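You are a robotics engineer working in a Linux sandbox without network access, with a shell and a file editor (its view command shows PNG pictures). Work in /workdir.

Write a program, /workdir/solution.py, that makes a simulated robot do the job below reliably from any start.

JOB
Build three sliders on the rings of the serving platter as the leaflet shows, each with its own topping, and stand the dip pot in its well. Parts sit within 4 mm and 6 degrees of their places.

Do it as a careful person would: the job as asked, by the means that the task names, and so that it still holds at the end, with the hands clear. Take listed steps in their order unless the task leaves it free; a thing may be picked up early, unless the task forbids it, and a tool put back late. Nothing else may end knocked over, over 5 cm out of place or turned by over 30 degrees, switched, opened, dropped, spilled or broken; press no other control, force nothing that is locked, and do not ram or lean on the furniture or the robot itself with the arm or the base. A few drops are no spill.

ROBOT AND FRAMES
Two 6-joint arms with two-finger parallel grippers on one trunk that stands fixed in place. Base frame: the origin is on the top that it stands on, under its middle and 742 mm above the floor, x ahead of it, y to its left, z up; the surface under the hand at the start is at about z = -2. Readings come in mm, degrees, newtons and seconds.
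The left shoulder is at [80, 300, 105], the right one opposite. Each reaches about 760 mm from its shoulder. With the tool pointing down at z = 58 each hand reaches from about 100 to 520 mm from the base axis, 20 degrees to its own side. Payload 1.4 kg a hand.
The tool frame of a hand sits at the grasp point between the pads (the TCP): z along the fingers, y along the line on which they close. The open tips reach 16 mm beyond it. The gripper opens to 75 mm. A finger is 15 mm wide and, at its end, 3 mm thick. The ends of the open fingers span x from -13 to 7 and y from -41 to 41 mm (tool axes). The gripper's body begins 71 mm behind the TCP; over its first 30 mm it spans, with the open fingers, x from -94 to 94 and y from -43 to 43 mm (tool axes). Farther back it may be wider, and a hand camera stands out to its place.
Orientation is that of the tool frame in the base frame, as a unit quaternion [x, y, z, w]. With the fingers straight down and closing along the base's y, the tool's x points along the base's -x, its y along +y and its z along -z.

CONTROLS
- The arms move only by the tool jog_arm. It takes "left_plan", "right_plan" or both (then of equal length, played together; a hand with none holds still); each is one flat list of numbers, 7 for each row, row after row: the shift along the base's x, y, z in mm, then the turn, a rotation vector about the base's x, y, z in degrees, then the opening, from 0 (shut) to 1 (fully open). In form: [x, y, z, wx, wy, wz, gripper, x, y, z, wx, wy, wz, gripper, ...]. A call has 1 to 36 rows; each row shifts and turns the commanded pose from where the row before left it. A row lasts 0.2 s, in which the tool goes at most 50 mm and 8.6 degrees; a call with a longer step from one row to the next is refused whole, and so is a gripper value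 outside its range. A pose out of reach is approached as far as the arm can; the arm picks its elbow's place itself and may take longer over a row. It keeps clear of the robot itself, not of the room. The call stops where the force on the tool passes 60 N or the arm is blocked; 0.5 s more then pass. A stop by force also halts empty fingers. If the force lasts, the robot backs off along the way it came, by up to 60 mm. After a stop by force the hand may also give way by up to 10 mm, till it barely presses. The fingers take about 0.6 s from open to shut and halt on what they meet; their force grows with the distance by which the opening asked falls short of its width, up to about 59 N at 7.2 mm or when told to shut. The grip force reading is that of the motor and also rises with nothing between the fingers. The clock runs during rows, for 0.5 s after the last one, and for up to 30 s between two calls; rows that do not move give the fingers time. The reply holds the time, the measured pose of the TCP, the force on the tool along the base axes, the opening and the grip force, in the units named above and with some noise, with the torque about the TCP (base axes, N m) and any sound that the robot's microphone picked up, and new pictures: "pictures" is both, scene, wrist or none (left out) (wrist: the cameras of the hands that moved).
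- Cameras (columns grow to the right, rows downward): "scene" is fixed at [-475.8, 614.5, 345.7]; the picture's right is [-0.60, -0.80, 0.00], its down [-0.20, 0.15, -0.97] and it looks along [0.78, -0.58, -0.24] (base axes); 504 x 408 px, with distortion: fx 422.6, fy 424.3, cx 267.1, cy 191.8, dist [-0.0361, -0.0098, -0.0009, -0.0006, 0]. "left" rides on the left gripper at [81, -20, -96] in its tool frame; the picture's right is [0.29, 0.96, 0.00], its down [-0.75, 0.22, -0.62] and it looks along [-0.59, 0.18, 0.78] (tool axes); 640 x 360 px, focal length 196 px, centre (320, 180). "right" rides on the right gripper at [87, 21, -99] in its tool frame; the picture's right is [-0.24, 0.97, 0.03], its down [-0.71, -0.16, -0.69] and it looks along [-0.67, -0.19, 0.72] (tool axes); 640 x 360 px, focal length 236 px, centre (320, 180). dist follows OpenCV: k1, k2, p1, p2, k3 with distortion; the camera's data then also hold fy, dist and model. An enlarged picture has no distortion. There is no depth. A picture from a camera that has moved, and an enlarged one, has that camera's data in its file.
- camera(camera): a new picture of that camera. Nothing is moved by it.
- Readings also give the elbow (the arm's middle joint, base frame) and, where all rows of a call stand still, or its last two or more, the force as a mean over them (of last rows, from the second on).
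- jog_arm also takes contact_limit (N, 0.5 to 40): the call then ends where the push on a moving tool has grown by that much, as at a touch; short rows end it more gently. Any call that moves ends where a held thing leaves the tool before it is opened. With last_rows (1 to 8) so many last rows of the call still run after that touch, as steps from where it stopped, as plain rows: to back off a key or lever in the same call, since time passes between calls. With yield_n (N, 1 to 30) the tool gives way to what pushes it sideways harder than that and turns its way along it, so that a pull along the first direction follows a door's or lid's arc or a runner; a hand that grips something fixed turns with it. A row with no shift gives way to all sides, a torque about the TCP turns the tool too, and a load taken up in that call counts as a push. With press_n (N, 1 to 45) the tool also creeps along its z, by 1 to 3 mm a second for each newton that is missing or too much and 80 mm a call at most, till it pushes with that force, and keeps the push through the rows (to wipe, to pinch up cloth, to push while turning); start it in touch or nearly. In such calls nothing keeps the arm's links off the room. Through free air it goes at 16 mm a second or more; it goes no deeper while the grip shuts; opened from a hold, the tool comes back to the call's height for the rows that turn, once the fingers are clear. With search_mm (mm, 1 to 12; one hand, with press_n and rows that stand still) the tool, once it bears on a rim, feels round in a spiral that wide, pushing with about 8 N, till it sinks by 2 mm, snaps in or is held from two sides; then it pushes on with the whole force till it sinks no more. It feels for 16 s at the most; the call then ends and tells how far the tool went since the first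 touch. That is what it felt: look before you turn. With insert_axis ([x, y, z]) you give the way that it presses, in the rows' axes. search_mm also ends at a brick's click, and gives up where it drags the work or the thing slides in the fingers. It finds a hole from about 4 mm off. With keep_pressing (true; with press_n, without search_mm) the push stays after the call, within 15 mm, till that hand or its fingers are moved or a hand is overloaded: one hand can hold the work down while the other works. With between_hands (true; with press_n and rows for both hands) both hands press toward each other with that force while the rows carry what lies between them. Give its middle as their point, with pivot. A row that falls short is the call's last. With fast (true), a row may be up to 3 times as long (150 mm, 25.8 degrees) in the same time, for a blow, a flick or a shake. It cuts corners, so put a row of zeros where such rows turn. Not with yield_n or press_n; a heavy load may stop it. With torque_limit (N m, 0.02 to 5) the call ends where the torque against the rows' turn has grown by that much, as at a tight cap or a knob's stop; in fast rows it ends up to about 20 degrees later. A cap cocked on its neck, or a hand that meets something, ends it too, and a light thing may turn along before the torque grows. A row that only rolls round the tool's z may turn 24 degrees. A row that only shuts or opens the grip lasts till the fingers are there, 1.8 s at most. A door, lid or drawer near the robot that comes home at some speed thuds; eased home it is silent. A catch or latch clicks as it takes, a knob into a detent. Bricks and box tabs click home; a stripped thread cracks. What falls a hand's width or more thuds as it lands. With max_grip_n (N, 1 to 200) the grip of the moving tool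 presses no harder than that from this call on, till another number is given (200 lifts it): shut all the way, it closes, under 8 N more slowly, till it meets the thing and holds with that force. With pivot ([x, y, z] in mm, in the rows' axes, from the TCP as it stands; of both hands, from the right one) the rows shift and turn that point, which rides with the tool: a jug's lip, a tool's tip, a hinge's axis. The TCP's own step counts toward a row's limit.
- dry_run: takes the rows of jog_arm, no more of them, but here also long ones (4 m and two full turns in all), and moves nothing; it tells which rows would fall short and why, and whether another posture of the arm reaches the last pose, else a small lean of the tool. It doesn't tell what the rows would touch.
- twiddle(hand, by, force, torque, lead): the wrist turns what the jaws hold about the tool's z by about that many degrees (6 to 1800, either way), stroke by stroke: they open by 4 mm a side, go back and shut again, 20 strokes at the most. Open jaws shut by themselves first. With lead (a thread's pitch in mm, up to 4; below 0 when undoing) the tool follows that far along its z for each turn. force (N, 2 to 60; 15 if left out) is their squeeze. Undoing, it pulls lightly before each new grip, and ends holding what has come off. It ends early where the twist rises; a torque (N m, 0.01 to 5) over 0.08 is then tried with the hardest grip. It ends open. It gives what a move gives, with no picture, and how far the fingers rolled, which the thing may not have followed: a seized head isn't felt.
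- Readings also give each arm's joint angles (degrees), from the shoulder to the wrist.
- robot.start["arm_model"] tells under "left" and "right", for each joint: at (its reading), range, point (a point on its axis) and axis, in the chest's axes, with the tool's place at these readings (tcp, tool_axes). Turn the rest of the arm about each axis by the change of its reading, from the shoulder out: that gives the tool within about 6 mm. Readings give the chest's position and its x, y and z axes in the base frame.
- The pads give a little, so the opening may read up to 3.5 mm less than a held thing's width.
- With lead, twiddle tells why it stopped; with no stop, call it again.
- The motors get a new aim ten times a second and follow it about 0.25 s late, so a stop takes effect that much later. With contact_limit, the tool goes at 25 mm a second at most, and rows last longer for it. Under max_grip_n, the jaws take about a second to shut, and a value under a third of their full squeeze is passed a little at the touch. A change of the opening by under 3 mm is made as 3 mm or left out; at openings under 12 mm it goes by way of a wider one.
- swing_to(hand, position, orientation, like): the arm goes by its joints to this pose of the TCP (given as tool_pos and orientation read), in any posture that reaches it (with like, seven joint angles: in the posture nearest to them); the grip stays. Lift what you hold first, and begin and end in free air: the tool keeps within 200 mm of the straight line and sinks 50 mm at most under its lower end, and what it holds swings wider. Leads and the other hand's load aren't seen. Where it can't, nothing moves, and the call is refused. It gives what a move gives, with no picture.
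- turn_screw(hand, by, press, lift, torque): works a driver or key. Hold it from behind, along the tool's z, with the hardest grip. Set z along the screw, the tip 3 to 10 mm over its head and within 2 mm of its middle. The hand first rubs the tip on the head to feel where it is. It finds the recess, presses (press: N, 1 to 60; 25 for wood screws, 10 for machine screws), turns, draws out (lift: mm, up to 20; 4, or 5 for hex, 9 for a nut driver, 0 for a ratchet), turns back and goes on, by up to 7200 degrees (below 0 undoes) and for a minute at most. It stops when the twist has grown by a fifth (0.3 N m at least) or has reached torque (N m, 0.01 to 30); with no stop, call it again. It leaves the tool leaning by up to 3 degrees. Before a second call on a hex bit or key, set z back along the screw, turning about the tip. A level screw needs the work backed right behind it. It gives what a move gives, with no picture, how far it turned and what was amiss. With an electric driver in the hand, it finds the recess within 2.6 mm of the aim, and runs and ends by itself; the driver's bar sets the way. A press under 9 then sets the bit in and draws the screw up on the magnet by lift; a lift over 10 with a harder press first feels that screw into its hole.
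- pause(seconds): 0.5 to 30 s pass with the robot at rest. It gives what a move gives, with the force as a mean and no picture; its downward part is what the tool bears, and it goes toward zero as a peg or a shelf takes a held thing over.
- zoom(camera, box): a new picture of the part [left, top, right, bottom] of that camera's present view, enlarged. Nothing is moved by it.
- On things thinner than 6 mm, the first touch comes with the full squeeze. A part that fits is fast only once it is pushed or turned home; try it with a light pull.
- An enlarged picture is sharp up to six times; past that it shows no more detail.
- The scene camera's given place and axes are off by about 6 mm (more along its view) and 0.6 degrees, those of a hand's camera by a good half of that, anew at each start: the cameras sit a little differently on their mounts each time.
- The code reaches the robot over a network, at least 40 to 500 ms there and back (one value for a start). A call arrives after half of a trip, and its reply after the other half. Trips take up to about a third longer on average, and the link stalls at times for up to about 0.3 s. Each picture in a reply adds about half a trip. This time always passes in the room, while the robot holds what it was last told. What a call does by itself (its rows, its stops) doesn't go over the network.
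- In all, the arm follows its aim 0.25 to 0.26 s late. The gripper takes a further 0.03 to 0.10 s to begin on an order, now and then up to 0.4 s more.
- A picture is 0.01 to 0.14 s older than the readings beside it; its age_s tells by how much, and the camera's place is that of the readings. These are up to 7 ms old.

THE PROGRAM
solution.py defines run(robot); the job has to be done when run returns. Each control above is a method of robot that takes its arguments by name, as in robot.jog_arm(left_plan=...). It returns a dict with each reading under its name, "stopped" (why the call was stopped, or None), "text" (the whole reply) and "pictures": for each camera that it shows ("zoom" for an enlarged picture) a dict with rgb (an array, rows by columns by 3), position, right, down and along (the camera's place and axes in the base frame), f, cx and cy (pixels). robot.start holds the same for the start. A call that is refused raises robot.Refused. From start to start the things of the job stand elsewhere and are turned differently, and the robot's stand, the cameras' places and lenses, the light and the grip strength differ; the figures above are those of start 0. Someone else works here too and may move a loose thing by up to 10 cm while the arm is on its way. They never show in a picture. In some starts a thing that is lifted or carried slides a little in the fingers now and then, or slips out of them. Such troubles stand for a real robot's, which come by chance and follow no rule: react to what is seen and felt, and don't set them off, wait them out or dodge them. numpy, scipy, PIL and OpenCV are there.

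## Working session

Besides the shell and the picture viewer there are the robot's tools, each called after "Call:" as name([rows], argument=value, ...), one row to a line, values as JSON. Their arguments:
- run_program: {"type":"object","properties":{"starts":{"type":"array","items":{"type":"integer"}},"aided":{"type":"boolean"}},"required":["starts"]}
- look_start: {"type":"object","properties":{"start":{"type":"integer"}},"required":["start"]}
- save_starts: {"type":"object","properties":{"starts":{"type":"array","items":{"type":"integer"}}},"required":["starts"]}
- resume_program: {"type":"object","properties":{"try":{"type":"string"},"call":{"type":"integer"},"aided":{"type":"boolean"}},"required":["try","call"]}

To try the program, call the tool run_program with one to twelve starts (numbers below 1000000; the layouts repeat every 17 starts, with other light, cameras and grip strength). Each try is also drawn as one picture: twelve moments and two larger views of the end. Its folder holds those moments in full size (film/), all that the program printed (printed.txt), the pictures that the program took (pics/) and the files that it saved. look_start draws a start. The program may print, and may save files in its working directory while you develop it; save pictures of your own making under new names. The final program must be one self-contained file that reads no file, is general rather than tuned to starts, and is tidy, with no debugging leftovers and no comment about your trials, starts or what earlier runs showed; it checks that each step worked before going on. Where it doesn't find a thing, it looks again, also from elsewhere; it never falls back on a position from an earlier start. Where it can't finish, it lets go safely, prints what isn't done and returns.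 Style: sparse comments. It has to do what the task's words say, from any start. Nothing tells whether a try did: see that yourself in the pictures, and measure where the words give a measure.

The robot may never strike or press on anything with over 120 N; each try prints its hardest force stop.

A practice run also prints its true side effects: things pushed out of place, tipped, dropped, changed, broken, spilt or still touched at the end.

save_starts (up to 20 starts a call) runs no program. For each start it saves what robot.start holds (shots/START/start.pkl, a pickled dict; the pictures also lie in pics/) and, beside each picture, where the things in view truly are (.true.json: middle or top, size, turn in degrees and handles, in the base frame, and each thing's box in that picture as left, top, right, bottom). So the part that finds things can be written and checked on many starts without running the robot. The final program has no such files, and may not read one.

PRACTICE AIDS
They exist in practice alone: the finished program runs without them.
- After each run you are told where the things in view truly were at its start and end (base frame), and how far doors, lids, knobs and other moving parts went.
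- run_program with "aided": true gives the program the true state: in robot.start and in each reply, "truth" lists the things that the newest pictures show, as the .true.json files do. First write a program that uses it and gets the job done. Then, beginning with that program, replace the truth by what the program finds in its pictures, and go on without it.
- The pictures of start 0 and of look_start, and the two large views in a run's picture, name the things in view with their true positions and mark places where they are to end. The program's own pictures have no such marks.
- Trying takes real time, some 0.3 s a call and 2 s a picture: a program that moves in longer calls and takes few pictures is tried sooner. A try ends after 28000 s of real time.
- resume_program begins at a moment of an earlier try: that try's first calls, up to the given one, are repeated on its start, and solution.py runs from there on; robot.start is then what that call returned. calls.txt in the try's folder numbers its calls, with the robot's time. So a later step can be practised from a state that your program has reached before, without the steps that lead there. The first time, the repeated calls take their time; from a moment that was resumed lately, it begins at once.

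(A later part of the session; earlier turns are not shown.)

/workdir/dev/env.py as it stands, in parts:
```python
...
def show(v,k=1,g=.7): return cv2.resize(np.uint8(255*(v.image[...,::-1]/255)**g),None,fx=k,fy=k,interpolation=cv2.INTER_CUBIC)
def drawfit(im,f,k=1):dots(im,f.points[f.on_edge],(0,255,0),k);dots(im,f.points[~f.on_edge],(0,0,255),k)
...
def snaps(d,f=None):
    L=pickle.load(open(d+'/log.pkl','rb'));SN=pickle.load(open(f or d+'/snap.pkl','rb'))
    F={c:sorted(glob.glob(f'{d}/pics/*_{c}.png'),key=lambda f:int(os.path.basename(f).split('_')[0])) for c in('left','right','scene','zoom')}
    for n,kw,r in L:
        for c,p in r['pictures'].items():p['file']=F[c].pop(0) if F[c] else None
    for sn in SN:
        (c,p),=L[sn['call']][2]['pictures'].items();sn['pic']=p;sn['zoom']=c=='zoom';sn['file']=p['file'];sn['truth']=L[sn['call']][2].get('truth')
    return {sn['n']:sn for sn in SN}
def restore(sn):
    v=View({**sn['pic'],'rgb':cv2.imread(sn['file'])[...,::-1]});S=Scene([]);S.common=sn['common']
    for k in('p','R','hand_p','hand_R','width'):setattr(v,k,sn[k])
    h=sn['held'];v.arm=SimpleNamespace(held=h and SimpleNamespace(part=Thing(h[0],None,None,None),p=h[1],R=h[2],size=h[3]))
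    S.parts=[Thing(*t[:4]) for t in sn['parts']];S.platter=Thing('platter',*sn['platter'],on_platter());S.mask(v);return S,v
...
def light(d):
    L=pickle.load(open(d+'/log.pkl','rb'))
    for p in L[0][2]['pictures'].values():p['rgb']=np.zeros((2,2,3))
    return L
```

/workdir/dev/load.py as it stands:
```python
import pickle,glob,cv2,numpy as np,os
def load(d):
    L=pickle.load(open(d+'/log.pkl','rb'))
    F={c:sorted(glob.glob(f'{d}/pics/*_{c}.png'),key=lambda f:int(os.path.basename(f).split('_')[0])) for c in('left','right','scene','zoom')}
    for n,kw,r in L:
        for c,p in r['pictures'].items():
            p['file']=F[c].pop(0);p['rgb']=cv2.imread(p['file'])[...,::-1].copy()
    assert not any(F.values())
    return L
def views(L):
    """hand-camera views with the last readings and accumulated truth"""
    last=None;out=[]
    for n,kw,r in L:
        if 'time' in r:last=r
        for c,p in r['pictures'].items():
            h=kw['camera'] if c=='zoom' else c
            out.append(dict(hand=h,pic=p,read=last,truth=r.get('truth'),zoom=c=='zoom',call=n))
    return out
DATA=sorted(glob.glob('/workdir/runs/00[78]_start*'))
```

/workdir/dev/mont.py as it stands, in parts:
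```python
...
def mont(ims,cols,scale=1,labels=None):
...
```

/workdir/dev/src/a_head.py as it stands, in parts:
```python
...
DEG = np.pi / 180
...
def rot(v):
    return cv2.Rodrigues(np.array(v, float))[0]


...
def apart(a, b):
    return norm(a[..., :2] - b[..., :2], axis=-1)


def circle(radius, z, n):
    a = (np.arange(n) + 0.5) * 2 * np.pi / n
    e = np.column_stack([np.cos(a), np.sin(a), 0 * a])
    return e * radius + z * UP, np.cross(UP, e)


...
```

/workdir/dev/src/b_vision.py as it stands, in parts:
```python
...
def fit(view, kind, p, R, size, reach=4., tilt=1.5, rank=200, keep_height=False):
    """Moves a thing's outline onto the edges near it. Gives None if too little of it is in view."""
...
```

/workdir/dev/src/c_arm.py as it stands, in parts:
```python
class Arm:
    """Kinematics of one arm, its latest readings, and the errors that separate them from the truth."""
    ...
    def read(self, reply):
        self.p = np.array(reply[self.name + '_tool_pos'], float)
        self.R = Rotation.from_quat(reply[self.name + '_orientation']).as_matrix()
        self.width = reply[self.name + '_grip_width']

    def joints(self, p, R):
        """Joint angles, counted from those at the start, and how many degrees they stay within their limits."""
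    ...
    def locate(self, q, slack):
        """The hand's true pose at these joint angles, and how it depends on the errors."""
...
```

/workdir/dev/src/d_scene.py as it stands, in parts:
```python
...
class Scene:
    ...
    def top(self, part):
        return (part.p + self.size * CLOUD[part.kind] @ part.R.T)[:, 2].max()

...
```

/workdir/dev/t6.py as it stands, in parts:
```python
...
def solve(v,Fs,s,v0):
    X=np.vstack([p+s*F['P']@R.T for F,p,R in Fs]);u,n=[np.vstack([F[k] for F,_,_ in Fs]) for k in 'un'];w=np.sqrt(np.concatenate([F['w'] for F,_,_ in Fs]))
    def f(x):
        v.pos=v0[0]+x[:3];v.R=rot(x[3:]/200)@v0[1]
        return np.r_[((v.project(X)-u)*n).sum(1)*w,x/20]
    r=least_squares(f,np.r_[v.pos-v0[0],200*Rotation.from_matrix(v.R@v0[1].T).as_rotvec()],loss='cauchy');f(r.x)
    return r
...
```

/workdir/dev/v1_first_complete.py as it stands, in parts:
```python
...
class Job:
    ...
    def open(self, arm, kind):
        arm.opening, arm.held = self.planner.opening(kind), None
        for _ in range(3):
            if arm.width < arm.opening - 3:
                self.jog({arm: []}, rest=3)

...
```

```bash
cd /workdir; export OMP_NUM_THREADS=1 OPENBLAS_NUM_THREADS=1; cat > dev/t50.py <<'E'
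# settle sequences of puts
import sys,re,glob,numpy as np
np.set_printoptions(precision=1,suppress=True,linewidth=220)
from numpy.linalg import norm
S=[]
for d in sys.argv[1:]:
    lines=open(d+'/out.txt').read().split('\n');kind=None
    for i,l in enumerate(lines):
        if l.startswith('PLAN'):kind=l[5:12]+(' L' if ' left ' in l else ' R')
        if l.startswith('      travel'):at=np.array(re.findall(r'-?\d+\.\d*',l)[:2],float)
        if l.startswith('      settle') and (lines[i-1].startswith('   held') or lines[i-1].startswith('   slid')):
            j=i;seq=[]
            while lines[j].startswith('      settle'):seq.append(np.array(re.findall(r'-?\d+\.\d*',lines[j]),float));j+=1
            if not kind.startswith('dip'):S.append((d[5:],kind,norm(at-[80,300 if kind[-1]=='L' else -300]),np.array(seq)))
print(len(S),'mean len',np.mean([len(s[3]) for s in S]))
f=np.array([[s[2],norm(s[3][0,:2]),s[3][0,2]] for s in S])
for a,b in((0,250),(250,350),(350,430),(430,700)):
    m=(f[:,0]>=a)&(f[:,0]<b);print(a,b,m.sum(),'first off',np.percentile(f[m,1],[50,90,100]),'gap',np.percentile(f[m,2],[0,10,50,90]))
for d,k,r,s in S:
    step=norm(np.diff(s[:,:2],axis=0),axis=1);low=np.minimum(s[:-1,2],s[1:,2])
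    if len(step) and ((step>2)&(low<2)|(step>4)&(low<3.5)).any():print(d,k,round(r),*s)
E
python3 dev/t50.py runs/034* runs/031* runs/030* runs/028* runs/027* 2>&1 | cut -c1-260
```

```text
405 mean len 3.9975308641975307
0 250 69 first off [2.8 4.5 6.2] gap [ 5.3  8.1  9.4 10.4]
250 350 142 first off [1.9 3.7 5.3] gap [ 4.4  7.5  9.  11. ]
350 430 131 first off [2.8 4.8 6.6] gap [ 2.6  5.4  8.7 10.2]
430 700 63 first off [4.1 5.2 7.9] gap [1.7 3.  7.4 9.6]
034_start314 bottom  L 374 [-3.7  1.4  8.6] [-1.6  0.1  3.9] [ 2.2 -0.6  3. ] [ 3.6 -0.8  3.5] [-0.8  0.1  1. ]
034_start314 patty [ L 317 [0.7 0.3 9.8] [0.4 0.3 4.6] [ 1.2 -1.4  1.6] [0.1 0.6 0.8]
034_start314 pineapp L 383 [-1.8  1.4  7.6] [-0.6  0.4  7. ] [ 3. -2.  4.] [-1.6  0.1  0.3] [-0.3  0.   1.3]
034_start314 tomato  L 272 [-1.  -0.   8.8] [0.8 1.  4.3] [1.1 0.4 2.9] [ 0.8 -0.9  2.2] [-0.6  0.6  1.2]
034_start314 top bun R 402 [-0.9 -2.6  9.2] [0.4 0.4 4.4] [0.9 2.9 2.3] [0.5 0.8 1.1]
034_start314 top bun R 480 [-0.2  0.4 11.2] [0.8 1.9 4. ] [ 0.6 -1.4  1.1] [-0.5 -0.7  1.1]
034_start320 bottom  L 363 [-3.3  0.8  9.2] [-0.9 -0.1  4. ] [0.5 0.2 3.1] [ 0.9 -1.2  1.8] [ 1.1 -1.   1.8] [-0.4  1.   0.9]
034_start320 patty [ L 430 [-0.3  1.4 10.2] [-1.  -0.1  5.7] [ 1.4 -1.5  0.9] [ 0.4 -1.3 -0.1]
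034_start320 tomato  R 497 [-2.7 -3.5  7.4] [3.6 4.  4.3] [-0.3 -0.1 -0.1]
034_start320 onion [ R 423 [-2.1 -1.8  8.9] [-0.1 -0.9  5. ] [2.9 3.9 2.3] [0.3 2.2 0.8] [-0.4 -0.5  1.1]
034_start320 top bun R 496 [-4.5 -4.1  3. ] [0.4 0.2 5.4] [-0.5  0.4  3.4] [0.1 0.1 2.9] [1.3 0.3 1.7] [1.5 0.2 1. ] [0.7 1.4 2.1] [0.8 1.  1.3]
034_start321 tomato  L 316 [-3.7  0.4  9.5] [-1.6  0.2  3.4] [ 1.7 -0.1  3.3] [ 1.3 -0.   3.1] [-1.3 -0.3  1.4] [ 0.3 -0.1  2.5]
034_start321 onion [ R 505 [-2.9 -4.3  3.2] [0.3 3.8 7.3] [-1.2 -0.7  1.7] [-0.2  1.2  4.4] [ 0.7 -0.1  2.8]
031_start221 patty [ L 306 [-0.8 -0.3  8.1] [-0.5  0.1  3.9] [0.5 1.1 0.3] [ 1.  -1.   0.3] [ 0.6 -1.2  0.5] [ 0.1 -0.2 -0.8]
031_start221 top bun R 389 [-2.2 -2.8  9.8] [-0.5 -1.5  4.5] [1.  3.2 2. ] [0.5 1.8 1.4] [-0.  -1.8 -0.3] [ 0.7 -0.4  0.9]
031_start221 top bun R 417 [-3.1 -1.5  9.9] [-0.9 -0.7  3.3] [2.2 2.2 2.6] [0.8 0.5 1.2]
031_start223 bottom  R 154 [-2.6 -2.6 10. ] [-2.9 -1.1  3.2] [0.7 0.8 3.8] [0.9 0.3 3.1] [0.  0.4 2.3]
031_start223 patty [ L 505 [-2.6  4.9  2.9] [ 1.7 -4.   7.4] [ 0.1 -1.   2.8] [ 0.1 -0.6  2.6]
031_start223 patty [ L 509 [-4.5  2.   7.6] [ 0.1 -0.   3.4] [0.9 0.1 2.4]
031_start223 top bun L 511 [-3.3  4.1  6.7] [ 0.9 -0.6  3.8] [-0.9  0.5  1.2] [-0.6  0.4  0.7]
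031_start224 pineapp R 355 [-1.5 -0.4 10.1] [-0.9 -0.5  4.8] [0.9 1.  1.5] [ 0.1 -0.7  1.2]
031_start225 bottom  R 359 [-0.2 -1.   5.7] [1.1 0.3 4.5] [ 1.8 -0.2  2.4] [-1.3 -1.2  0.9] [-2.1 -0.7  0.7] [0.5 0.5 1.7]
031_start225 onion [ R 431 [-4.  -2.3  4.1] [0.9 1.6 7.3] [-0.9 -1.9  3.3] [-0.6 -2.   3.3] [1.6 1.5 3.3] [0.7 0.4 2.6]
031_start225 top bun R 515 [-2.5 -3.4  3.4] [1.9 2.6 7.1] [-0.6 -1.7  1.2] [-0.7 -1.7  0.9] [1.9 2.2 5.4] [-0.6 -0.8  0.8]
031_start225 top bun R 432 [-3.  -2.5  1.7] [0.7 0.6 5.5] [0.8 0.8 3.3] [-0.3 -0.4  2. ]
031_start226 bottom  L 254 [-0.5 -0.4  7.7] [-1.3 -0.3  2.4] [0.8 0.4 1.9]
031_start226 pineapp R 416 [-2.3 -2.1  7.2] [-0.9  0.2  4.6] [1.4 1.3 3.6] [-0.8 -1.   1. ] [-0.8 -1.3  0.9] [0.1 0.1 2.1]
031_start226 top bun R 411 [-2.  -2.4 10.1] [-0.3  1.6  4.7] [ 0.1 -1.7  1.7] [ 0.2 -1.3  1.6] [0.8 1.3 2.6] [0.  1.3 2.2] [ 0.5 -0.9  0.4]
031_start247 top bun R 415 [-2.1 -0.4  8.1] [-0.3  0.4  6.1] [2.3 1.6 1.6] [-0.3 -0.3 -1. ]
030_start207 patty [ L 500 [-2.9  3.8  2.2] [-0.1  0.   5.7] [ 1.3 -0.   1.7] [ 0.2 -0.9  1.2]
030_start207 tomato  R 308 [-1.1 -0.4  6.5] [-0.7 -0.3  3.8] [1.3 0.4 1.7] [1.7 0.1 2.2] [ 1.5 -0.1  2.6] [-1.  -0.2  2.7]
030_start216 tomato  R 458 [-3.  -3.1  8.1] [1.1 1.7 4.5] [0.2 0.6 2.9] [-0.4 -1.2  0.6] [1.3 1.8 3.9] [-0.  -1.5  0.6] [-0.1 -1.2  0.5]
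030_start217 patty [ L 126 [-5.2  1.3  9.2] [-1.7  1.5  2.2] [ 0.1 -0.1  1.9]
030_start217 patty [ L 312 [-2.6  0.8  8.6] [ 1.5 -0.5  6. ] [ 1.5 -0.4  5.8] [-0.8 -0.5  1.9]
030_start217 pineapp L 122 [-4.4  4.3  6.9] [-1.7  2.3  0.9] [ 0.4 -0.1  1.1]
030_start218 bottom  L 314 [-1.4  2.4  8.6] [-0.7  0.7  4.3] [-0.2 -0.2  3.1] [ 1.4 -2.7  1.1] [-0.3  0.2 -0.1]
030_start218 tomato  R 495 [-1.1 -4.1  4.6] [-1.   0.8  4.7] [2.9 3.  3.4] [-1.2 -1.6 -1.4] [-0.4 -0.3  1.6]
030_start218 onion [ R 422 [-4.1 -2.4  3.4] [-0.2 -0.2  5.7] [0.3 0.3 2.8]
030_start218 top bun R 499 [-4.  -4.3  2.8] [0.4 0.  6.9] [1.1 1.5 2.5] [-0.7 -0.2 -0.8]
030_start218 top bun R 358 [-2.3 -3.8  8.1] [1.1 2.  4.6] [1.1 1.9 4.2] [-0.7 -1.3  1.3] [-0.8 -1.4  1.3] [0.2 1.1 2.1]
030_start218 top bun R 423 [-3.2 -3.1  3.7] [0.1 1.  6.5] [1.6 1.8 2.8] [-1.5 -2.4  0. ] [-0.3  0.2  2. ]
030_start219 bottom  L 182 [-2.4  2.1  9.7] [-0.5  0.6  4.5] [-1.   0.3  1.9] [ 1.1 -1.   1.9] [ 1.9 -0.3  2. ] [ 0.4 -0.6  1.8]
030_start219 bottom  R 505 [-2.7 -3.3  7.5] [-0.7 -1.9  2.9] [1.3 1.3 3. ] [0.9 1.8 2.9] [-0.1 -0.7  0.4]
030_start219 top bun R 460 [-0.4 -2.6 10.4] [ 0.2 -0.9  6.1] [1.6 4.4 1.8] [-1.5 -3.2 -1.4] [-1.8 -2.7 -0.1] [-1.4 -1.1  2.7] [-1.3 -3.2  2.4] [1.1 3.3 6.9] [-0.8 -1.7  1.1] [0.6 1.5 3.7] [0.2 0.4 3.1] [-0.3  0.6  3.1] [ 0.1 -1.   1.2]
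030_start219 top bun R 504 [-3.1 -5.5  2.8] [1.2 2.9 7.1] [-0.4  0.7  3.4] [-0.4 -1.8 -0.4] [-0.4 -1.3  0.1] [1.8 3.  6. ] [-0.4 -1.2  0.1]
030_start219 top bun L 240 [-1.7  0.8 11.7] [-1.5  1.   5.6] [-1.1 -0.4  2.7] [1.4 0.3 1.6] [ 0.7 -0.6  1.6]
030_start220 patty [ L 406 [-2.1  0.6  2.6] [ 1.9 -1.4  4.8] [ 1.1 -0.8  3.9] [-1.4  1.1  1.5] [ 0.3 -0.7  3.2] [-1.2  0.9  1. ] [ 0.4 -0.3  2.2]
030_start220 onion [ R 395 [-1.5 -2.   8.1] [-0.2 -0.2  4.8] [1.3 2.  1.4] [ 0.8 -0.  -0.6]
030_start220 top bun L 345 [-2.1  2.2  8.5] [ 0.3 -0.1  3.9] [ 1.9 -1.3  2.1] [-0.1  0.6  0.2]
030_start220 top bun R 464 [-3.5 -3.3  3.9] [0.7 0.3 6.2] [0.9 1.2 2.6] [1.1 0.9 2.2] [-0.6 -0.4  0.1]
030_start230 bottom  R 416 [-2.8 -2.3  3.6] [1.8 1.9 5.9] [0.3 0.8 4.4] [-1.2 -1.   1. ] [1.5 1.6 2.5] [1.4 1.3 2.5] [-0.5 -0.5  0.4]
030_start230 patty [ L 416 [-3.4  3.6  3.6] [ 2.5 -3.   6.3] [0.  0.5 2.7]
030_start230 patty [ L 435 [-3.6  3.4  6.3] [ 2.3 -2.4  5.1] [ 1.5 -1.4  3.9] [-1.3  0.9  1.2] [ 0.1 -0.2  2.5]
030_start230 tomato  L 436 [ 4.3 -6.6  9.5] [-1.1  0.1  3.2] [-0.3  0.7  3.2] [ 0.6 -0.4  4.6] [ 0.5 -0.6  1.6]
030_start230 onion [ R 329 [-1.3 -1.2  9.5] [-1.2 -0.8  4. ] [-0.2 -0.7  2.8] [1.3 1.  2.8] [1.3 2.4 2.4] [-1.4 -0.8  1.4] [-1.  -0.7  1.5]
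030_start230 pineapp R 245 [-1.5 -1.1  9.6] [-1.2 -1.5  4.9] [-0.1  0.3  1.9]
030_start230 top bun R 244 [-2.1 -2.  11. ] [-0.9 -1.8  4.7] [-0.4 -0.6  3.2] [0.9 1.5 0.9] [0.3 1.  0.6]
030_start230 top bun R 416 [-1.3 -0.7  8.7] [-1.4  0.3  4.4] [2.3 2.3 2. ] [0.8 0.7 0.9] [-0.9 -0.9 -0.6]
030_start231 patty [ L 502 [-1.2  1.5  3.3] [ 3.  -4.2  8.7] [-0.7  0.9  1.8] [ 0.  -1.6  4. ] [ 0.4 -1.3  4.1] [-1.8  2.2 -0.3] [ 0.7 -0.7  3.6] [-2.7  2.4  0.4] [ 3.  -4.   6.2] [ 1.3 -1.   2.7] [-1.6  2.6 -1. ] [ 0.3 -0.3  4.2] [-1.3  1.7  2.1] [ 1.3 -1.5  
030_start231 top bun L 424 [-2.   3.1  9.7] [-1.   1.2  3.7] [ 0.8 -1.3  2.7] [ 1.5 -0.7  3. ] [-0.7  0.7  0.4]
030_start231 top bun R 341 [-2.8 -1.6  8.1] [-0.9 -0.3  4.4] [2.2 0.8 2. ] [-0.1  0.3  1. ]
028_start213 patty [ L 408 [-3.8  5.3  6.8] [ 1.  -1.9  4.4] [-0.5  2.1  1. ] [-0.1  0.1  2.5]
028_start213 patty [ L 406 [-0.8  1.1  8. ] [ 0.8 -2.9  6.7] [-0.7 -0.3  4.1] [ 0.3 -1.4  3. ] [ 1.1 -1.   1.9] [ 0.   1.9 -0.1] [0.2 1.5 0.8] [-0.4 -0.2  2.4]
028_start213 patty [ L 412 [-3.1  1.2  9.8] [-1.4  0.8  4.1] [ 1.5 -2.6  3.1] [ 0.4 -0.1  0.9]
028_start213 top bun L 409 [-3.5  2.3 10.4] [-0.9 -0.   3.8] [ 1.3 -1.3  2.5] [ 1.8 -2.1  2.5] [-0.6  0.2  0.9]
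028_start214 patty [ L 500 [-0.2 -0.3  6. ] [ 2.1 -2.1  7.4] [0.2 1.1 3. ] [-0.2  1.3  2.6] [ 0.9 -2.2  3.8] [-0.5 -0.1  1.6]
028_start214 pineapp R 341 [-3.9 -2.1 10.4] [-0.5 -0.4  4. ] [1.1 0.1 2.9] [1.8 1.2 1.3] [-0.2 -0.7  0.5]
028_start214 onion [ R 289 [-2.2 -1.4  9.7] [-1.5 -0.8  4.7] [1.3 0.9 2.4] [1.5 1.1 2.5] [-0.4 -0.4  1.4]
028_start229 bottom  L 382 [-2.6  0.9 10.7] [-2.3  1.2  4.2] [-0.   0.2  1.7]
028_start229 bottom  R 400 [-2.  -5.3  5.4] [0.3 1.4 5.7] [0.1 1.3 2.5] [-0.6 -1.   0.1] [-0.4 -0.7  0.3]
028_start229 patty [ L 318 [ 1.  -1.  12.7] [-0.7  0.6  6.3] [-0.6  0.8  3.8] [ 1.  -1.   1.9] [ 0.7 -0.8  2. ]
028_start229 patty [ L 381 [-1.5  0.1 11.6] [-1.3  0.8  5.1] [ 1.2 -1.3  2.6] [ 0.6 -1.   2.5] [-0.9  0.7  1.2] [-0.9  0.7  1.2]
028_start229 pineapp L 383 [-3.7  1.4  8.1] [ 0.3 -0.3  4.9] [ 1.4 -0.9  1.7] [ 1.  -0.5  1.4] [-1.5  0.1  0.5] [-1.   0.1  0.9]
028_start229 onion [ R 465 [-3.2 -3.   9.6] [-1.9 -1.3  3.6] [1.  0.6 2.5] [1.3 1.5 2.6] [-0.6 -0.1  0.5]
028_start229 top bun L 314 [-0.4  0.2 11.5] [-0.7  0.1  5.3] [ 2.  -0.9  1.9] [-0.5  0.3  0.5]
027_start204 bottom  L 241 [-1.8  2.1 10.2] [-1.1  1.4  4.2] [0.2 0.2 3.8] [-0.1 -1.8  1.6] [ 0.1 -0.7  0.5]
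027_start205 bottom  R 308 [-1.3 -1.2  7.3] [ 1.5 -0.2  3.4] [0.9 0.7 3.5] [1.4 1.1 1.7] [1.3 1.2 1.8] [-0.9 -0.5  0.6]
027_start205 bottom  L 340 [-0.8  1.3  5.1] [ 1.1 -1.   3.6] [ 0.7 -1.5  3.6] [ 1.3 -0.2  3.2] [-0.9  1.3  1.5] [-0.8  1.1  1.3] [-0.1 -0.7  2. ]
027_start205 patty [ L 434 [-0.2 -0.   6. ] [0.7 0.1 4.5] [ 0.9 -1.8  3.9] [-1.   2.7 -0.1] [-0.7  1.5  1.1] [ 0.9 -2.   4.1] [-0.2 -1.1  3.4] [-1.4  1.9  0.4] [-0.9  2.2  0.4] [ 0.8 -1.3  2.8] [ 1.4 -2.   2.8] [-1.3  1.4 -0.5]
027_start205 patty [ L 340 [-0.2  0.5  8.5] [ 1.1 -0.1  2.7] [-0.8 -0.8  1.8] [-0.5 -0.7  1.7]
027_start205 top bun L 336 [-1.8  0.9 10.6] [-0.5  0.8  4.9] [-0.3 -0.3  3.5] [ 1.6 -2.   0.1] [ 0.6 -0.7 -0.3]
027_start206 bottom  L 508 [-0.1 -1.3  4.3] [-0.2  1.2  3.1] [ 0.7 -1.3  4.7] [ 0.5 -0.4  3.6] [ 2.8 -3.3  5.5] [-0.9  1.5 -0.2]
027_start206 patty [ R 153 [-3.9 -3.4  7.5] [-2.   0.   1.9] [0.2 0.3 2.1]
027_start208 top bun R 435 [-2.6 -3.6  3. ] [1.9 2.5 6.2] [-0.6 -0.9  2.5] [-0.8 -0.6  2.3] [1.1 1.4 4.2] [0.1 0.9 3.7] [-0.4  0.2  1.7]
027_start209 tomato  R 429 [ 0.5 -2.7  9.1] [-0.9 -0.6  4.6] [0.1 0.9 3.8] [0.4 0.6 3.4] [-0.2 -1.2  0.4] [-0.1  1.8  0.8] [0.3 1.7 1. ] [0.3 0.2 0. ]
027_start209 onion [ R 415 [-3.2 -3.5  4.9] [0.7 1.3 6.3] [-0.1  0.   4.2] [0.6 1.6 1.2] [ 0.5 -1.2 -0.7]
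027_start209 pineapp R 419 [-1.8 -3.5  6.8] [-0.3  0.1  4.3] [0.1 0.1 3. ] [0.9 0.9 1.1] [1.2 2.6 1.3] [ 0.2 -0.4 -0.4]
027_start209 top bun R 420 [-2.8 -3.2  7.5] [-0.1  0.2  3.9] [1.  0.4 3.2] [2.6 2.3 2.4] [-0.6 -0.1 -0.7]
027_start210 bottom  R 331 [ 0.5 -2.  10.7] [-0.9 -1.   5. ] [-0.4  1.1  2.6] [-0.2  2.1  1.9] [-0.5 -1.1  0.5] [-0.2 -1.1  0.6]
027_start210 bottom  L 398 [-2.5  4.2  8.1] [ 3.1 -1.6  6.4] [ 1.2 -0.8  4.1] [-0.8  1.5  1.7] [-0.3 -0.4  1.9]
027_start210 tomato  L 284 [-1.4  4.4  9.9] [-0.1 -0.7  3.4] [ 1.4 -2.1  2.1] [ 0.2 -0.5  1.3]
027_start210 pineapp R 394 [-4.4 -2.4  5.6] [2.5 1.8 5.7] [2.5 0.9 5.1] [1.7 0.4 3.7] [-1.8 -2.2  0.7] [-0.2 -0.6  2.2]
027_start212 bottom  R 402 [-1.5 -6.4  5.5] [1.4 0.8 5.2] [0.  1.6 3.7] [0.5 2.2 2.3] [-1.3 -0.7  0. ] [-0.7  0.3  0.9]
027_start212 patty [ L 383 [-1.1  0.   8.4] [-1.4 -1.   4.4] [ 2.7 -0.2  2.9] [1.1 0.1 2.2] [ 0.6 -0.9  2.2]
027_start212 pineapp L 385 [-0.9  1.6  8.6] [-0.4 -0.1  6.2] [ 2.3 -0.5  4.6] [2.1 0.  3.1] [-1.3  0.3  0.7] [-1.2  0.5  0.7] [2.4 0.2 3.2] [ 0.2 -0.4  1.9]
027_start212 onion [ R 466 [-2.4 -4.1  6.7] [1.5 1.9 3.8] [1.2 2.1 4.2] [-1.3 -0.1  0.4] [0.4 2.  3.4] [-1.1 -1.3  0.1] [ 0.5 -0.4  1.5]
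027_start212 top bun R 402 [-2.3 -3.5  7.2] [-0.2 -0.3  5. ] [-0.3  1.6  3.2] [-0.7 -0.9  0.1] [1.6 1.3 1.8] [0.8 0.5 1. ]
027_start212 top bun R 481 [ 1.7 -0.  12.1] [-1.3 -0.3  6.5] [0.  0.3 4.1] [-0.6 -0.9  2.1] [0.7 1.8 2.4] [0.7 1.8 2.4] [ 0.5 -0.3  0.8]
```

```bash
cd /workdir; export OMP_NUM_THREADS=1 OPENBLAS_NUM_THREADS=1; cat > dev/t51.py <<'E'
# joint-space view of small moves
from env import *
np.set_printoptions(precision=2,suppress=True,linewidth=220,sign=' ',floatmode='fixed')
def moves(d):
    L=light(d);A={n:Arm(n,L[0][2]) for n in('left','right')};last=L[0][2];out=[]
    for i,(n,kw,r) in enumerate(L[1:],1):
        if n=='jog_arm':
            for s,a in A.items():
                if s+'_plan' in kw:
                    rows=np.reshape(kw[s+'_plan'],(-1,7));a.read(last);p,R=a.p,a.R;q0=a.joints(p,R)[0];p0=p
                    for w in rows:p,R=p+w[:3],rot(w[3:6]*DEG)@R
                    qc=a.joints(p,R)[0];a.read(r);q1=a.joints(a.p,a.R)[0]
                    out.append(dict(i=i,arm=s,n=len(rows),q0=q0,qc=qc,q1=q1,p0=p0,pc=p,p1=a.p,reach=apart(p,a.base),J=a.locate(q1,np.zeros(6))[2][:3,:6],dt=r['time']-last['time'],w=a.width,rad=(p-a.base)[:2]/apart(p,a.base),f=r[s+'_ft_force']))
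        if 'left_tool_pos' in r:last=r
    return out
if __name__=='__main__':
    for m in moves(sys.argv[1]):
        if int(sys.argv[2])<=m['i']<=int(sys.argv[3]):print(m['i'],m['arm'][0],m['n'],round(m['reach']),'cmd',(m['qc']-m['q0'])[:5]/DEG,'err',(m['q1']-m['qc'])[:5]/DEG,np.round(m['p1']-m['pc'],1),round(m['dt'],1))
E
python3 dev/t51.py runs/034_start320 264 278; python3 dev/t51.py runs/034_start320 318 340; sed -n 1,40p dev/probe_fric.py
```

```text
264 r 3 259 cmd [ 0.14 -2.61 -7.65 10.33  0.02] err [ 0.14 -0.39  0.06  0.15  0.01] [-0.20  1.00  1.30] 2.3
265 r 16 352 cmd [ 46.15  20.92 -22.98   2.57  -1.41] err [ 0.23 -0.05 -0.43  0.29  0.82] [ 1.00  0.20  2.20] 4.1
266 r 20 448 cmd [ 45.29  23.55 -35.20  11.83  -2.38] err [ 0.08 -0.38  0.75 -0.46  0.02] [-0.90 -0.40 -0.50] 5.0
269 r 2 448 cmd [ 0.02 -0.00  2.31 -2.33 -0.12] err [ 0.00  0.13 -0.41  0.97 -0.07] [-1.70 -1.90  0.70] 2.6
272 r 1 448 cmd [-0.08  1.04 -0.82  0.02 -0.01] err [-0.04 -0.50  0.80 -0.54 -0.02] [-0.10 -0.80  0.20] 2.5
273 r 1 448 cmd [ 0.05  0.54 -0.28  0.02 -0.00] err [-0.03  0.82 -1.38  0.09 -0.14] [ 2.80  3.90  0.00] 1.2
274 r 1 448 cmd [-0.02 -0.75  1.25  0.05 -0.01] err [ 0.14  0.21 -0.01 -0.49  0.02] [ 0.40  2.20 -1.50] 1.1
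275 r 1 448 cmd [-0.14 -0.30  0.50  0.01 -0.00] err [-0.01 -0.12  0.16  0.00 -0.02] [-0.30 -0.50  0.20] 1.1
276 r 3 448 cmd [ 0.00  0.00  0.00  0.00  0.00] err [ 0.01 -0.08  0.12  0.48  0.00] [-1.60 -1.90  0.00] 1.5
277 r 5 445 cmd [-0.03  0.58 -6.91  6.37 -0.00] err [ 0.01  0.20 -0.38  0.13 -0.00] [ 0.40  0.70  0.20] 2.0
318 r 4 359 cmd [ 0.00  0.00  0.00  0.00  0.00] err [ 0.00  0.00  0.00  0.00  0.00] [ 0.00  0.00  0.00] 1.7
320 r 3 358 cmd [ 0.04 -1.86 -2.85  4.75  0.01] err [ 0.02  0.10  0.37 -1.06  0.07] [ 1.90 -0.90 -1.20] 2.2
322 r 5 360 cmd [  0.12  -3.66 -11.09  14.86   0.05] err [-0.09 -0.04 -0.03 -0.15 -0.14] [ 0.60 -0.50  0.60] 2.7
323 r 35 523 cmd [ 69.48  36.78 -50.89  10.70 -16.11] err [ 0.16  0.45 -1.51  0.91  0.84] [ 1.40  0.90  3.50] 8.0
326 r 3 523 cmd [-0.10 -1.02  7.11 -5.93 -0.82] err [ 0.07  0.96 -0.95  1.60  0.25] [-2.10 -2.20 -5.10] 2.8
329 r 1 526 cmd [-0.03  1.09 -1.65 -0.02  0.00] err [-0.04 -0.85  1.07 -0.94 -0.20] [ 0.00 -0.10  2.60] 2.7
330 r 1 525 cmd [ 0.01  0.35  0.05  0.02 -0.01] err [ 0.09 -0.16  0.01 -0.00  0.04] [-0.40  0.50  1.40] 1.1
331 r 1 526 cmd [-0.07  0.17 -0.03  0.00 -0.00] err [-0.01 -0.13  0.07 -0.10 -0.01] [ 0.10  0.10  0.80] 1.1
332 r 1 526 cmd [ 0.00  0.11  0.02  0.01 -0.00] err [-0.11 -0.00  0.11 -0.40 -0.11] [ 1.30  0.30 -0.10] 1.1
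333 r 1 526 cmd [ 0.08 -0.21  0.31  0.01  0.00] err [-0.06 -0.07  0.39 -0.66  0.08] [ 1.40  0.20 -0.70] 1.4
334 r 1 525 cmd [ 0.10 -0.22  0.33  0.01  0.00] err [ 0.01  0.37 -0.85  0.44 -0.12] [ 0.70  1.30  1.10] 1.1
335 r 1 525 cmd [-0.05 -0.26  0.39  0.01 -0.00] err [ 0.05 -0.10  0.47 -0.74  0.07] [ 0.70  1.00 -0.80] 1.1
336 r 3 527 cmd [ 0.00  0.00  0.00  0.00  0.00] err [ 0.04  0.17 -0.58  0.97 -0.24] [-1.90 -0.50  0.50] 2.0
337 r 7 525 cmd [ -0.05   1.66 -12.91  11.30  -0.02] err [ 0.04 -0.48  0.76 -0.72  0.06] [ 0.10  0.40  0.90] 2.4
340 r 25 186 cmd [-78.38 -53.20  60.83  19.80   0.80] err [-0.76  0.42  0.20 -0.27 -0.14] [-1.20 -2.90 -2.10] 7.4

def build(self):
    rng=np.random.default_rng(1);A=self.arms
    for st in [(10,200,100,0),(0,330,100,0),(0,440,110,20)]:
      for gain in (1.,1.4):
        res=[]
        for k in range(8):
            arm=A[k%2];p,R=arm.station(*st);p=p+rng.normal(0,4,3)
            self.move({arm:(p+20*UP+rng.normal(0,3,3),rot(rng.normal(0,.03,3))@R)})
            self.move({arm:(p+7*UP,R)},20.)
            H=[]
            for i in range(14):
                e=p-arm.pose()[0];H.append(-e);gap=-e[2];off=norm(e[:2])
                if off<.8 and gap<2:break
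                want=max(gap/2-1,1.)+min(off,2)*.7
                self.jog({arm:[arm.nudge(np.r_[gain*e[:2],min(want-gap,0) if gap>.5 else 1.5])]},rest=0)
            res.append((len(H)-1,off,gap,min(h[2] for h in H)))
            if k<1:print('   ',*np.array(H))
        print(st,gain,*np.array(res).T)
Job.build=build
```

```bash
cd /workdir; export OMP_NUM_THREADS=1 OPENBLAS_NUM_THREADS=1; cat > dev/t52.py <<'E'
from t51 import *
if not os.path.exists('/tmp/moves.pkl'):
    M=[]
    for d in sorted(glob.glob('/workdir/runs/02[3-9]*')+glob.glob('/workdir/runs/03[014]*')):
        if os.path.exists(d+'/log.pkl'):
            ms=moves(d)
            for a,b in zip(ms,ms[1:]):b['prev']={k:a[k] for k in a if k!='prev'};b['d']=d;M.append(b)
    pickle.dump(M,open('/tmp/moves.pkl','wb'))
M=pickle.load(open('/tmp/moves.pkl','rb'))
def rtz(m,v):r=m['rad'];return np.array([v[:2]@r,v[:2]@[-r[1],r[0]],v[2]])
N=[m for m in M if m['n']==1 and m['prev']['arm']==m['arm']]
C=np.array([rtz(m,m['pc']-m['p0']) for m in N]);O=np.array([rtz(m,m['p1']-m['p0']) for m in N]);reach=np.array([m['reach'] for m in N])
PE=np.array([rtz(m,m['prev']['p1']-m['prev']['pc']) for m in N]);PQ=np.array([(m['prev']['q1']-m['prev']['qc'])[:5]/DEG for m in N]);PO=np.array([rtz(m,m['prev']['p1']-m['prev']['p0']) for m in N]);first=np.array([m['prev']['n']>1 for m in N])
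if __name__=='__main__':
  for a,b in((0,230),(230,330),(330,420),(420,700)):
   for f in(1,0):
    k=(reach>=a)&(reach<b)&(first==f);X=np.c_[C[k],np.ones(k.sum())];B=np.linalg.lstsq(X,O[k],rcond=None)[0]
    X2=np.c_[X,PE[k],PO[k],PQ[k]];B2=np.linalg.lstsq(X2,O[k],rcond=None)[0]
    print(a,b,'first' if f else 'later',k.sum(),'rms',np.sqrt(((O[k]-C[k])**2).mean(0)),'->',(O[k]-X@B).std(0),(O[k]-X2@B2).std(0),'r',B[[0,2,3],0],'t',B[1,1].round(2),'z',B[[0,2,3],2])
  N2=[m for m in M if m['n'] in(2,3) and -25<(m['pc']-m['p0'])[2]<-6]
  E=np.array([rtz(m,m['p1']-m['pc']) for m in N2]);r2=np.array([m['reach'] for m in N2]);n2=np.array([m['n'] for m in N2])
  for a,b in((0,230),(230,330),(330,420),(420,700)):
    for n in(2,3):k=(r2>=a)&(r2<b)&(n2==n);print('down moves',a,b,n,k.sum(),E[k].mean(0),E[k].std(0))
E
cd dev; python3 t52.py
```

```text
0 230 first 239 rms [ 0.79  0.47  0.93] -> [ 0.60  0.46  0.61] [ 0.57  0.44  0.55] r [ 0.90  0.14  0.08] t 0.91 z [-0.08  0.99 -0.68]
0 230 later 196 rms [ 0.79  0.43  0.55] -> [ 0.75  0.43  0.53] [ 0.67  0.42  0.46] r [ 0.93  0.15  0.35] t 0.98 z [ 0.01  0.89 -0.16]
230 330 first 591 rms [ 0.73  0.50  0.88] -> [ 0.64  0.50  0.70] [ 0.60  0.49  0.67] r [ 0.84  0.11  0.25] t 0.98 z [-0.05  0.96 -0.65]
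230 330 later 546 rms [ 0.77  0.43  0.64] -> [ 0.73  0.43  0.61] [ 0.64  0.43  0.57] r [ 0.93  0.02  0.26] t 1.0 z [ 0.00  0.91 -0.27]
330 420 first 512 rms [ 0.87  0.53  1.14] -> [ 0.84  0.52  1.09] [ 0.78  0.51  0.99] r [ 0.95  0.12  0.45] t 0.92 z [ 0.12  1.00 -0.36]
330 420 later 659 rms [ 0.99  0.44  0.93] -> [ 0.91  0.44  0.83] [ 0.84  0.43  0.78] r [ 1.08 -0.03  0.33] t 0.97 z [ 0.27  0.93 -0.29]
420 700 first 323 rms [ 1.30  0.50  1.85] -> [ 1.14  0.49  1.49] [ 1.04  0.46  1.25] r [ 0.98  0.31  1.29] t 0.93 z [ 0.14  1.46  1.67]
420 700 later 757 rms [ 1.36  0.45  1.65] -> [ 1.24  0.45  1.26] [ 1.16  0.43  1.17] r [ 1.36 -0.03  0.39] t 1.0 z [ 0.75  0.85 -0.11]
down moves 0 230 2 240 [-0.94  0.15  0.53] [ 1.61  0.71  0.90]
down moves 0 230 3 200 [-0.03 -0.00  0.30] [ 1.21  0.65  0.80]
down moves 230 330 2 582 [-0.48  0.01  0.85] [ 1.18  0.66  1.05]
down moves 230 330 3 350 [-0.07  0.08  0.58] [ 1.21  0.71  1.12]
down moves 330 420 2 437 [-0.89  0.06  0.74] [ 1.49  0.69  1.26]
down moves 330 420 3 254 [-0.54 -0.01  0.62] [ 1.72  0.79  1.24]
down moves 420 700 2 251 [-1.79 -0.05 -0.39] [ 1.76  0.72  1.96]
down moves 420 700 3 148 [-1.50  0.06 -0.22] [ 2.02  0.79  2.07]
```

```bash
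cd /workdir; export OMP_NUM_THREADS=1 OPENBLAS_NUM_THREADS=1; cat > dev/t53.py <<'E'
from t52 import *
for a,b in((330,400),(400,450),(450,500),(500,700)):
  for lo,hi in((-9,-2),(-2,-1),(-1,0),(0,1),(1,2),(2,3.5),(3.5,9)):
    k=(reach>=a)&(reach<b)&(C[:,0]>=lo)&(C[:,0]<hi)
    if k.sum()>3:print(a,b,lo,hi,k.sum(),'cmd',C[k].mean(0)[[0,2]],'err',(O-C)[k].mean(0)[[0,2]],(O-C)[k].std(0)[[0,2]])
E
cat > dev/t54.py <<'E'
# can covered layers be measured after a placement?
from env import *
R=[];ims=[]
for d in sys.argv[2:]:
    SN=snaps(d)
    for n,sn in SN.items():
        if sn['zoom'] and not sn['held'] and n-2 in SN and SN[n-2]['held'] and sn['file']:
            S,v=restore(sn);top=S.parts[-1]
            for t in S.parts[:-1]:
                if apart(t.p,top.p)<10:
                    f=fit(v,t.kind,t.p,t.R,S.size,5.,.3,v.rank[t],True)
                    y=v.hand_R[:2,1]/norm(v.hand_R[:2,1]);A=np.array([[-y[1],y[0]],y])
                    R.append((d,n,top.kind,t.kind,f and (*(A@(f.p-t.p)[:2]),(f.p-t.p)[2],f.match,f.shown,*(A@(v.p+(f.p-v.p)*(t.p[2]-v.p[2])/(f.p[2]-v.p[2])-t.p)[:2]))))
pickle.dump(R,open(sys.argv[1],'wb'))
E
cd dev; python3 t53.py; cd ..; python3 dev/t54.py /tmp/r1.pkl runs/034* runs/031* & python3 dev/t54.py /tmp/r2.pkl runs/030*; wait; python3 - <<'E'
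import pickle,numpy as np,collections
np.set_printoptions(precision=2,suppress=True,linewidth=200)
R=pickle.load(open('/tmp/r1.pkl','rb'))+pickle.load(open('/tmp/r2.pkl','rb'))
G=collections.defaultdict(list)
c=lambda k:k if k not in('tomato','onion','pineapple') else 'topping'
for d,n,a,b,v in R:G[c(a),c(b)].append((d,n,v))
for k,l in G.items():
    V=np.array([v for _,_,v in l if v]).reshape(-1,7)
    print(k,len(l),len(V),len(V) and (np.median(V,0),V.std(0)))
    if k[1]=='bottom bun':
        for d,n,v in l:
            if v and np.hypot(*v[5:7])>1.8:print('     ',d,n,np.array(v))
E
```

```text
330 400 -9 -2 43 cmd [-2.47 -1.06] err [ 0.15 -1.01] [ 0.98  0.99]
330 400 -2 -1 131 cmd [-1.33 -1.26] err [ 0.33 -0.56] [ 0.78  0.72]
330 400 -1 0 278 cmd [-0.42 -2.34] err [ 0.27 -0.19] [ 0.70  0.81]
330 400 0 1 249 cmd [ 0.46 -2.19] err [ 0.25 -0.17] [ 0.79  0.87]
330 400 1 2 102 cmd [ 1.44 -2.29] err [ 0.02 -0.12] [ 0.84  0.82]
330 400 2 3.5 88 cmd [ 2.65 -3.36] err [-0.30 -0.45] [ 0.90  1.00]
330 400 3.5 9 29 cmd [ 4.18 -3.43] err [-0.24  0.00] [ 1.35  1.30]
400 450 -9 -2 57 cmd [-2.77 -0.90] err [-0.39 -1.68] [ 1.20  1.28]
400 450 -2 -1 123 cmd [-1.41 -0.87] err [-0.13 -0.87] [ 1.16  1.10]
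400 450 -1 0 184 cmd [-0.50 -2.09] err [ 0.57 -0.05] [ 1.02  0.98]
400 450 0 1 155 cmd [ 0.46 -1.68] err [ 0.57  0.21] [ 1.07  1.00]
400 450 1 2 88 cmd [ 1.40 -1.32] err [ 0.54  0.41] [ 1.10  0.99]
400 450 2 3.5 79 cmd [ 2.73 -2.85] err [-0.00  0.16] [ 1.25  1.51]
400 450 3.5 9 76 cmd [ 4.45 -2.70] err [ 0.36  1.01] [ 1.28  1.81]
450 500 -9 -2 30 cmd [-3.11 -1.26] err [-0.65 -2.02] [ 1.75  1.92]
450 500 -2 -1 52 cmd [-1.42 -1.13] err [-0.17 -1.09] [ 1.38  1.36]
450 500 -1 0 74 cmd [-0.50 -2.00] err [ 0.54  0.14] [ 0.88  1.11]
450 500 0 1 59 cmd [ 0.36 -0.84] err [ 0.47  0.20] [ 1.18  1.29]
450 500 1 2 33 cmd [ 1.50 -0.72] err [ 0.80  1.12] [ 1.45  1.67]
450 500 2 3.5 24 cmd [ 2.88 -1.91] err [ 0.13  1.08] [ 1.32  2.16]
450 500 3.5 9 31 cmd [ 4.54 -2.38] err [ 0.81  1.49] [ 1.29  1.97]
500 700 -9 -2 27 cmd [-2.76 -1.73] err [-0.51 -2.31] [ 1.20  1.40]
500 700 -2 -1 46 cmd [-1.40 -1.15] err [-0.36 -1.43] [ 1.32  1.48]
500 700 -1 0 69 cmd [-0.55 -1.75] err [ 0.21  0.16] [ 1.30  1.49]
500 700 0 1 49 cmd [ 0.41 -1.25] err [ 0.74  0.62] [ 1.22  1.30]
500 700 1 2 28 cmd [ 1.41 -0.77] err [ 0.76  1.24] [ 1.35  1.88]
500 700 2 3.5 11 cmd [ 2.67 -1.71] err [ 0.72  1.07] [ 1.39  2.14]
500 700 3.5 9 36 cmd [ 4.87 -1.93] err [ 0.90  1.49] [ 1.80  2.20]
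('patty', 'bottom bun') 61 47 (array([-0.08,  0.05, -0.21,  1.  ,  0.55, -0.  ,  0.02]), array([2.49, 0.56, 2.64, 0.04, 0.06, 1.43, 0.42]))
      runs/031_start221 94 [ 6.6  -2.19  9.04  1.    0.62  2.19 -1.01]
      runs/030_start216 70 [ 8.73 -1.5   7.58  1.    0.57  5.55 -0.79]
      runs/030_start216 82 [ 7.04 -0.6   2.91  1.    0.54  5.77 -0.34]
      runs/030_start217 88 [ 7.72 -1.77  7.86  1.    0.65  2.78 -0.99]
      runs/030_start219 85 [ 4.09 -0.2   1.16  0.89  0.5   3.63 -0.06]
      runs/030_start230 91 [ 6.89  0.45 10.18  1.    0.57  2.24  1.27]
      runs/030_start230 127 [ 3.05 -1.42  3.52  0.95  0.53  1.41 -1.17]
('topping', 'bottom bun') 62 53 (array([ 0.03,  0.13,  0.25,  1.  ,  0.53, -0.15,  0.11]), array([1.46, 0.62, 1.65, 0.02, 0.08, 0.78, 0.52]))
      runs/034_start320 118 [ 3.4   0.01 -0.49  0.96  0.6   3.71  0.07]
      runs/030_start219 121 [9.52 3.1  9.82 0.95 0.65 3.24 2.07]
      runs/030_start230 187 [2.32 2.7  2.71 0.97 0.51 1.09 2.52]
('topping', 'patty') 62 46 (array([ 0.47, -0.09, -0.1 ,  0.99,  0.5 ,  0.48, -0.1 ]), array([0.89, 0.53, 1.42, 0.05, 0.07, 1.09, 0.49]))
('top bun', 'bottom bun') 64 46 (array([-0.  ,  0.16,  0.19,  1.  ,  0.43, -0.07,  0.16]), array([1.1 , 0.94, 1.11, 0.04, 0.08, 0.84, 0.89]))
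      runs/034_start320 168 [-0.99  1.52 -2.9   0.97  0.37  0.52  1.83]
      runs/031_start224 154 [5.18 3.57 2.82 0.98 0.52 3.85 3.27]
      runs/030_start217 239 [ 4.01 -2.55  2.12  0.8   0.49  3.21 -2.39]
      runs/030_start230 247 [ 1.75 -2.43  1.06  1.    0.55  1.23 -2.37]
      runs/030_start230 259 [2.18 2.58 3.29 0.97 0.44 0.92 2.39]
('top bun', 'patty') 64 46 (array([ 0.27, -0.09, -0.43,  1.  ,  0.39,  0.42, -0.14]), array([1.53, 0.53, 1.58, 0.05, 0.06, 1.8 , 0.55]))
('top bun', 'topping') 64 10 (array([ 0.48, -0.03,  0.69,  1.  ,  0.27,  0.05, -0.04]), array([0.73, 0.69, 0.55, 0.02, 0.04, 0.48, 0.62]))
```

```bash
cd /workdir; export OMP_NUM_THREADS=1 OPENBLAS_NUM_THREADS=1; cat > dev/t55.py <<'E'
# foot of a stack
from env import *
import env
_outline=env.outline
def outline2(view,kind,p,R,size):
    if kind!='foot':return _outline(view,kind,p,R,size)
    eye=solve(R,view.p-p)/size
    P,T=circle(RR,ZZ,96);shown=P[:,:2]@eye[:2]>LIM*RR*norm(eye[:2])
    return P[shown],T[shown],np.full(shown.sum(),TY)
env.outline=outline2
if not os.path.exists('/tmp/foot.pkl'):
    C=[]
    for d in sorted(glob.glob('runs/02[78]*')+glob.glob('runs/03[014]*')):
        SN=snaps(d)
        for n,sn in SN.items():
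            if sn['zoom'] and not sn['held'] and n-2 in SN and SN[n-2]['held']==None and n-3 in SN and SN[n-3]['held'] and sn['file'] or sn['zoom'] and not sn['held'] and n-2 in SN and SN[n-2]['held'] and sn['file']:
                P=sn['parts']
                for i,t in enumerate(P[:-1]):
                    if t[0]=='bottom bun' and apart(t[1],P[-1][1])<10 and apart(t[1],sn['hand_p'])<30:C.append((d,n,i,sn))
    pickle.dump(C,open('/tmp/foot.pkl','wb'))
C=pickle.load(open('/tmp/foot.pkl','rb'));V=[(d,n,i,*restore(sn)) for d,n,i,sn in C]
for RR,ZZ,LIM,TY,reach in eval(sys.argv[1]):
    R=[];ims=[];lab=[]
    for d,n,i,S,v in V:
        t=S.parts[i];f=fit(v,'foot',t.p,t.R,S.size,reach,.3,200,True)
        y=v.hand_R[:2,1]/norm(v.hand_R[:2,1]);A=np.array([[-y[1],y[0]],y])
        if f:
            e=A@(v.p+(f.p-v.p)*(t.p[2]-v.p[2])/(f.p[2]-v.p[2])-t.p)[:2];R.append([*e,f.match,f.shown])
            if norm(e)>2:
                im=show(v);drawfit(im,f);ims.append(im);lab.append(f'{d[5:]} {n} {e.round(1)} {f.match:.2f}')
    R=np.array(R);print(RR,ZZ,LIM,TY,reach,len(V),len(R),np.median(R,0),1.48*np.median(abs(R-np.median(R,0)),0),len(ims))
cv2.imwrite('dev/m1.png',mont(ims[:16],4,.6,lab))
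E
python3 dev/t55.py "[(28.5,2.5,.3,'colour',4.),(28.5,2.5,.3,'step',4.),(28.5,2.5,.3,'colour',3.)]"
```

```text
28.5 2.5 0.3 colour 4.0 304 294 [-0.48  0.11  1.    1.  ] [0.79 0.44 0.   0.  ] 88
28.5 2.5 0.3 step 4.0 304 294 [-0.75  0.02  1.    1.  ] [0.52 0.32 0.   0.  ] 21
28.5 2.5 0.3 colour 3.0 304 294 [-0.44  0.07  1.    1.  ] [0.56 0.38 0.   0.  ] 42
```

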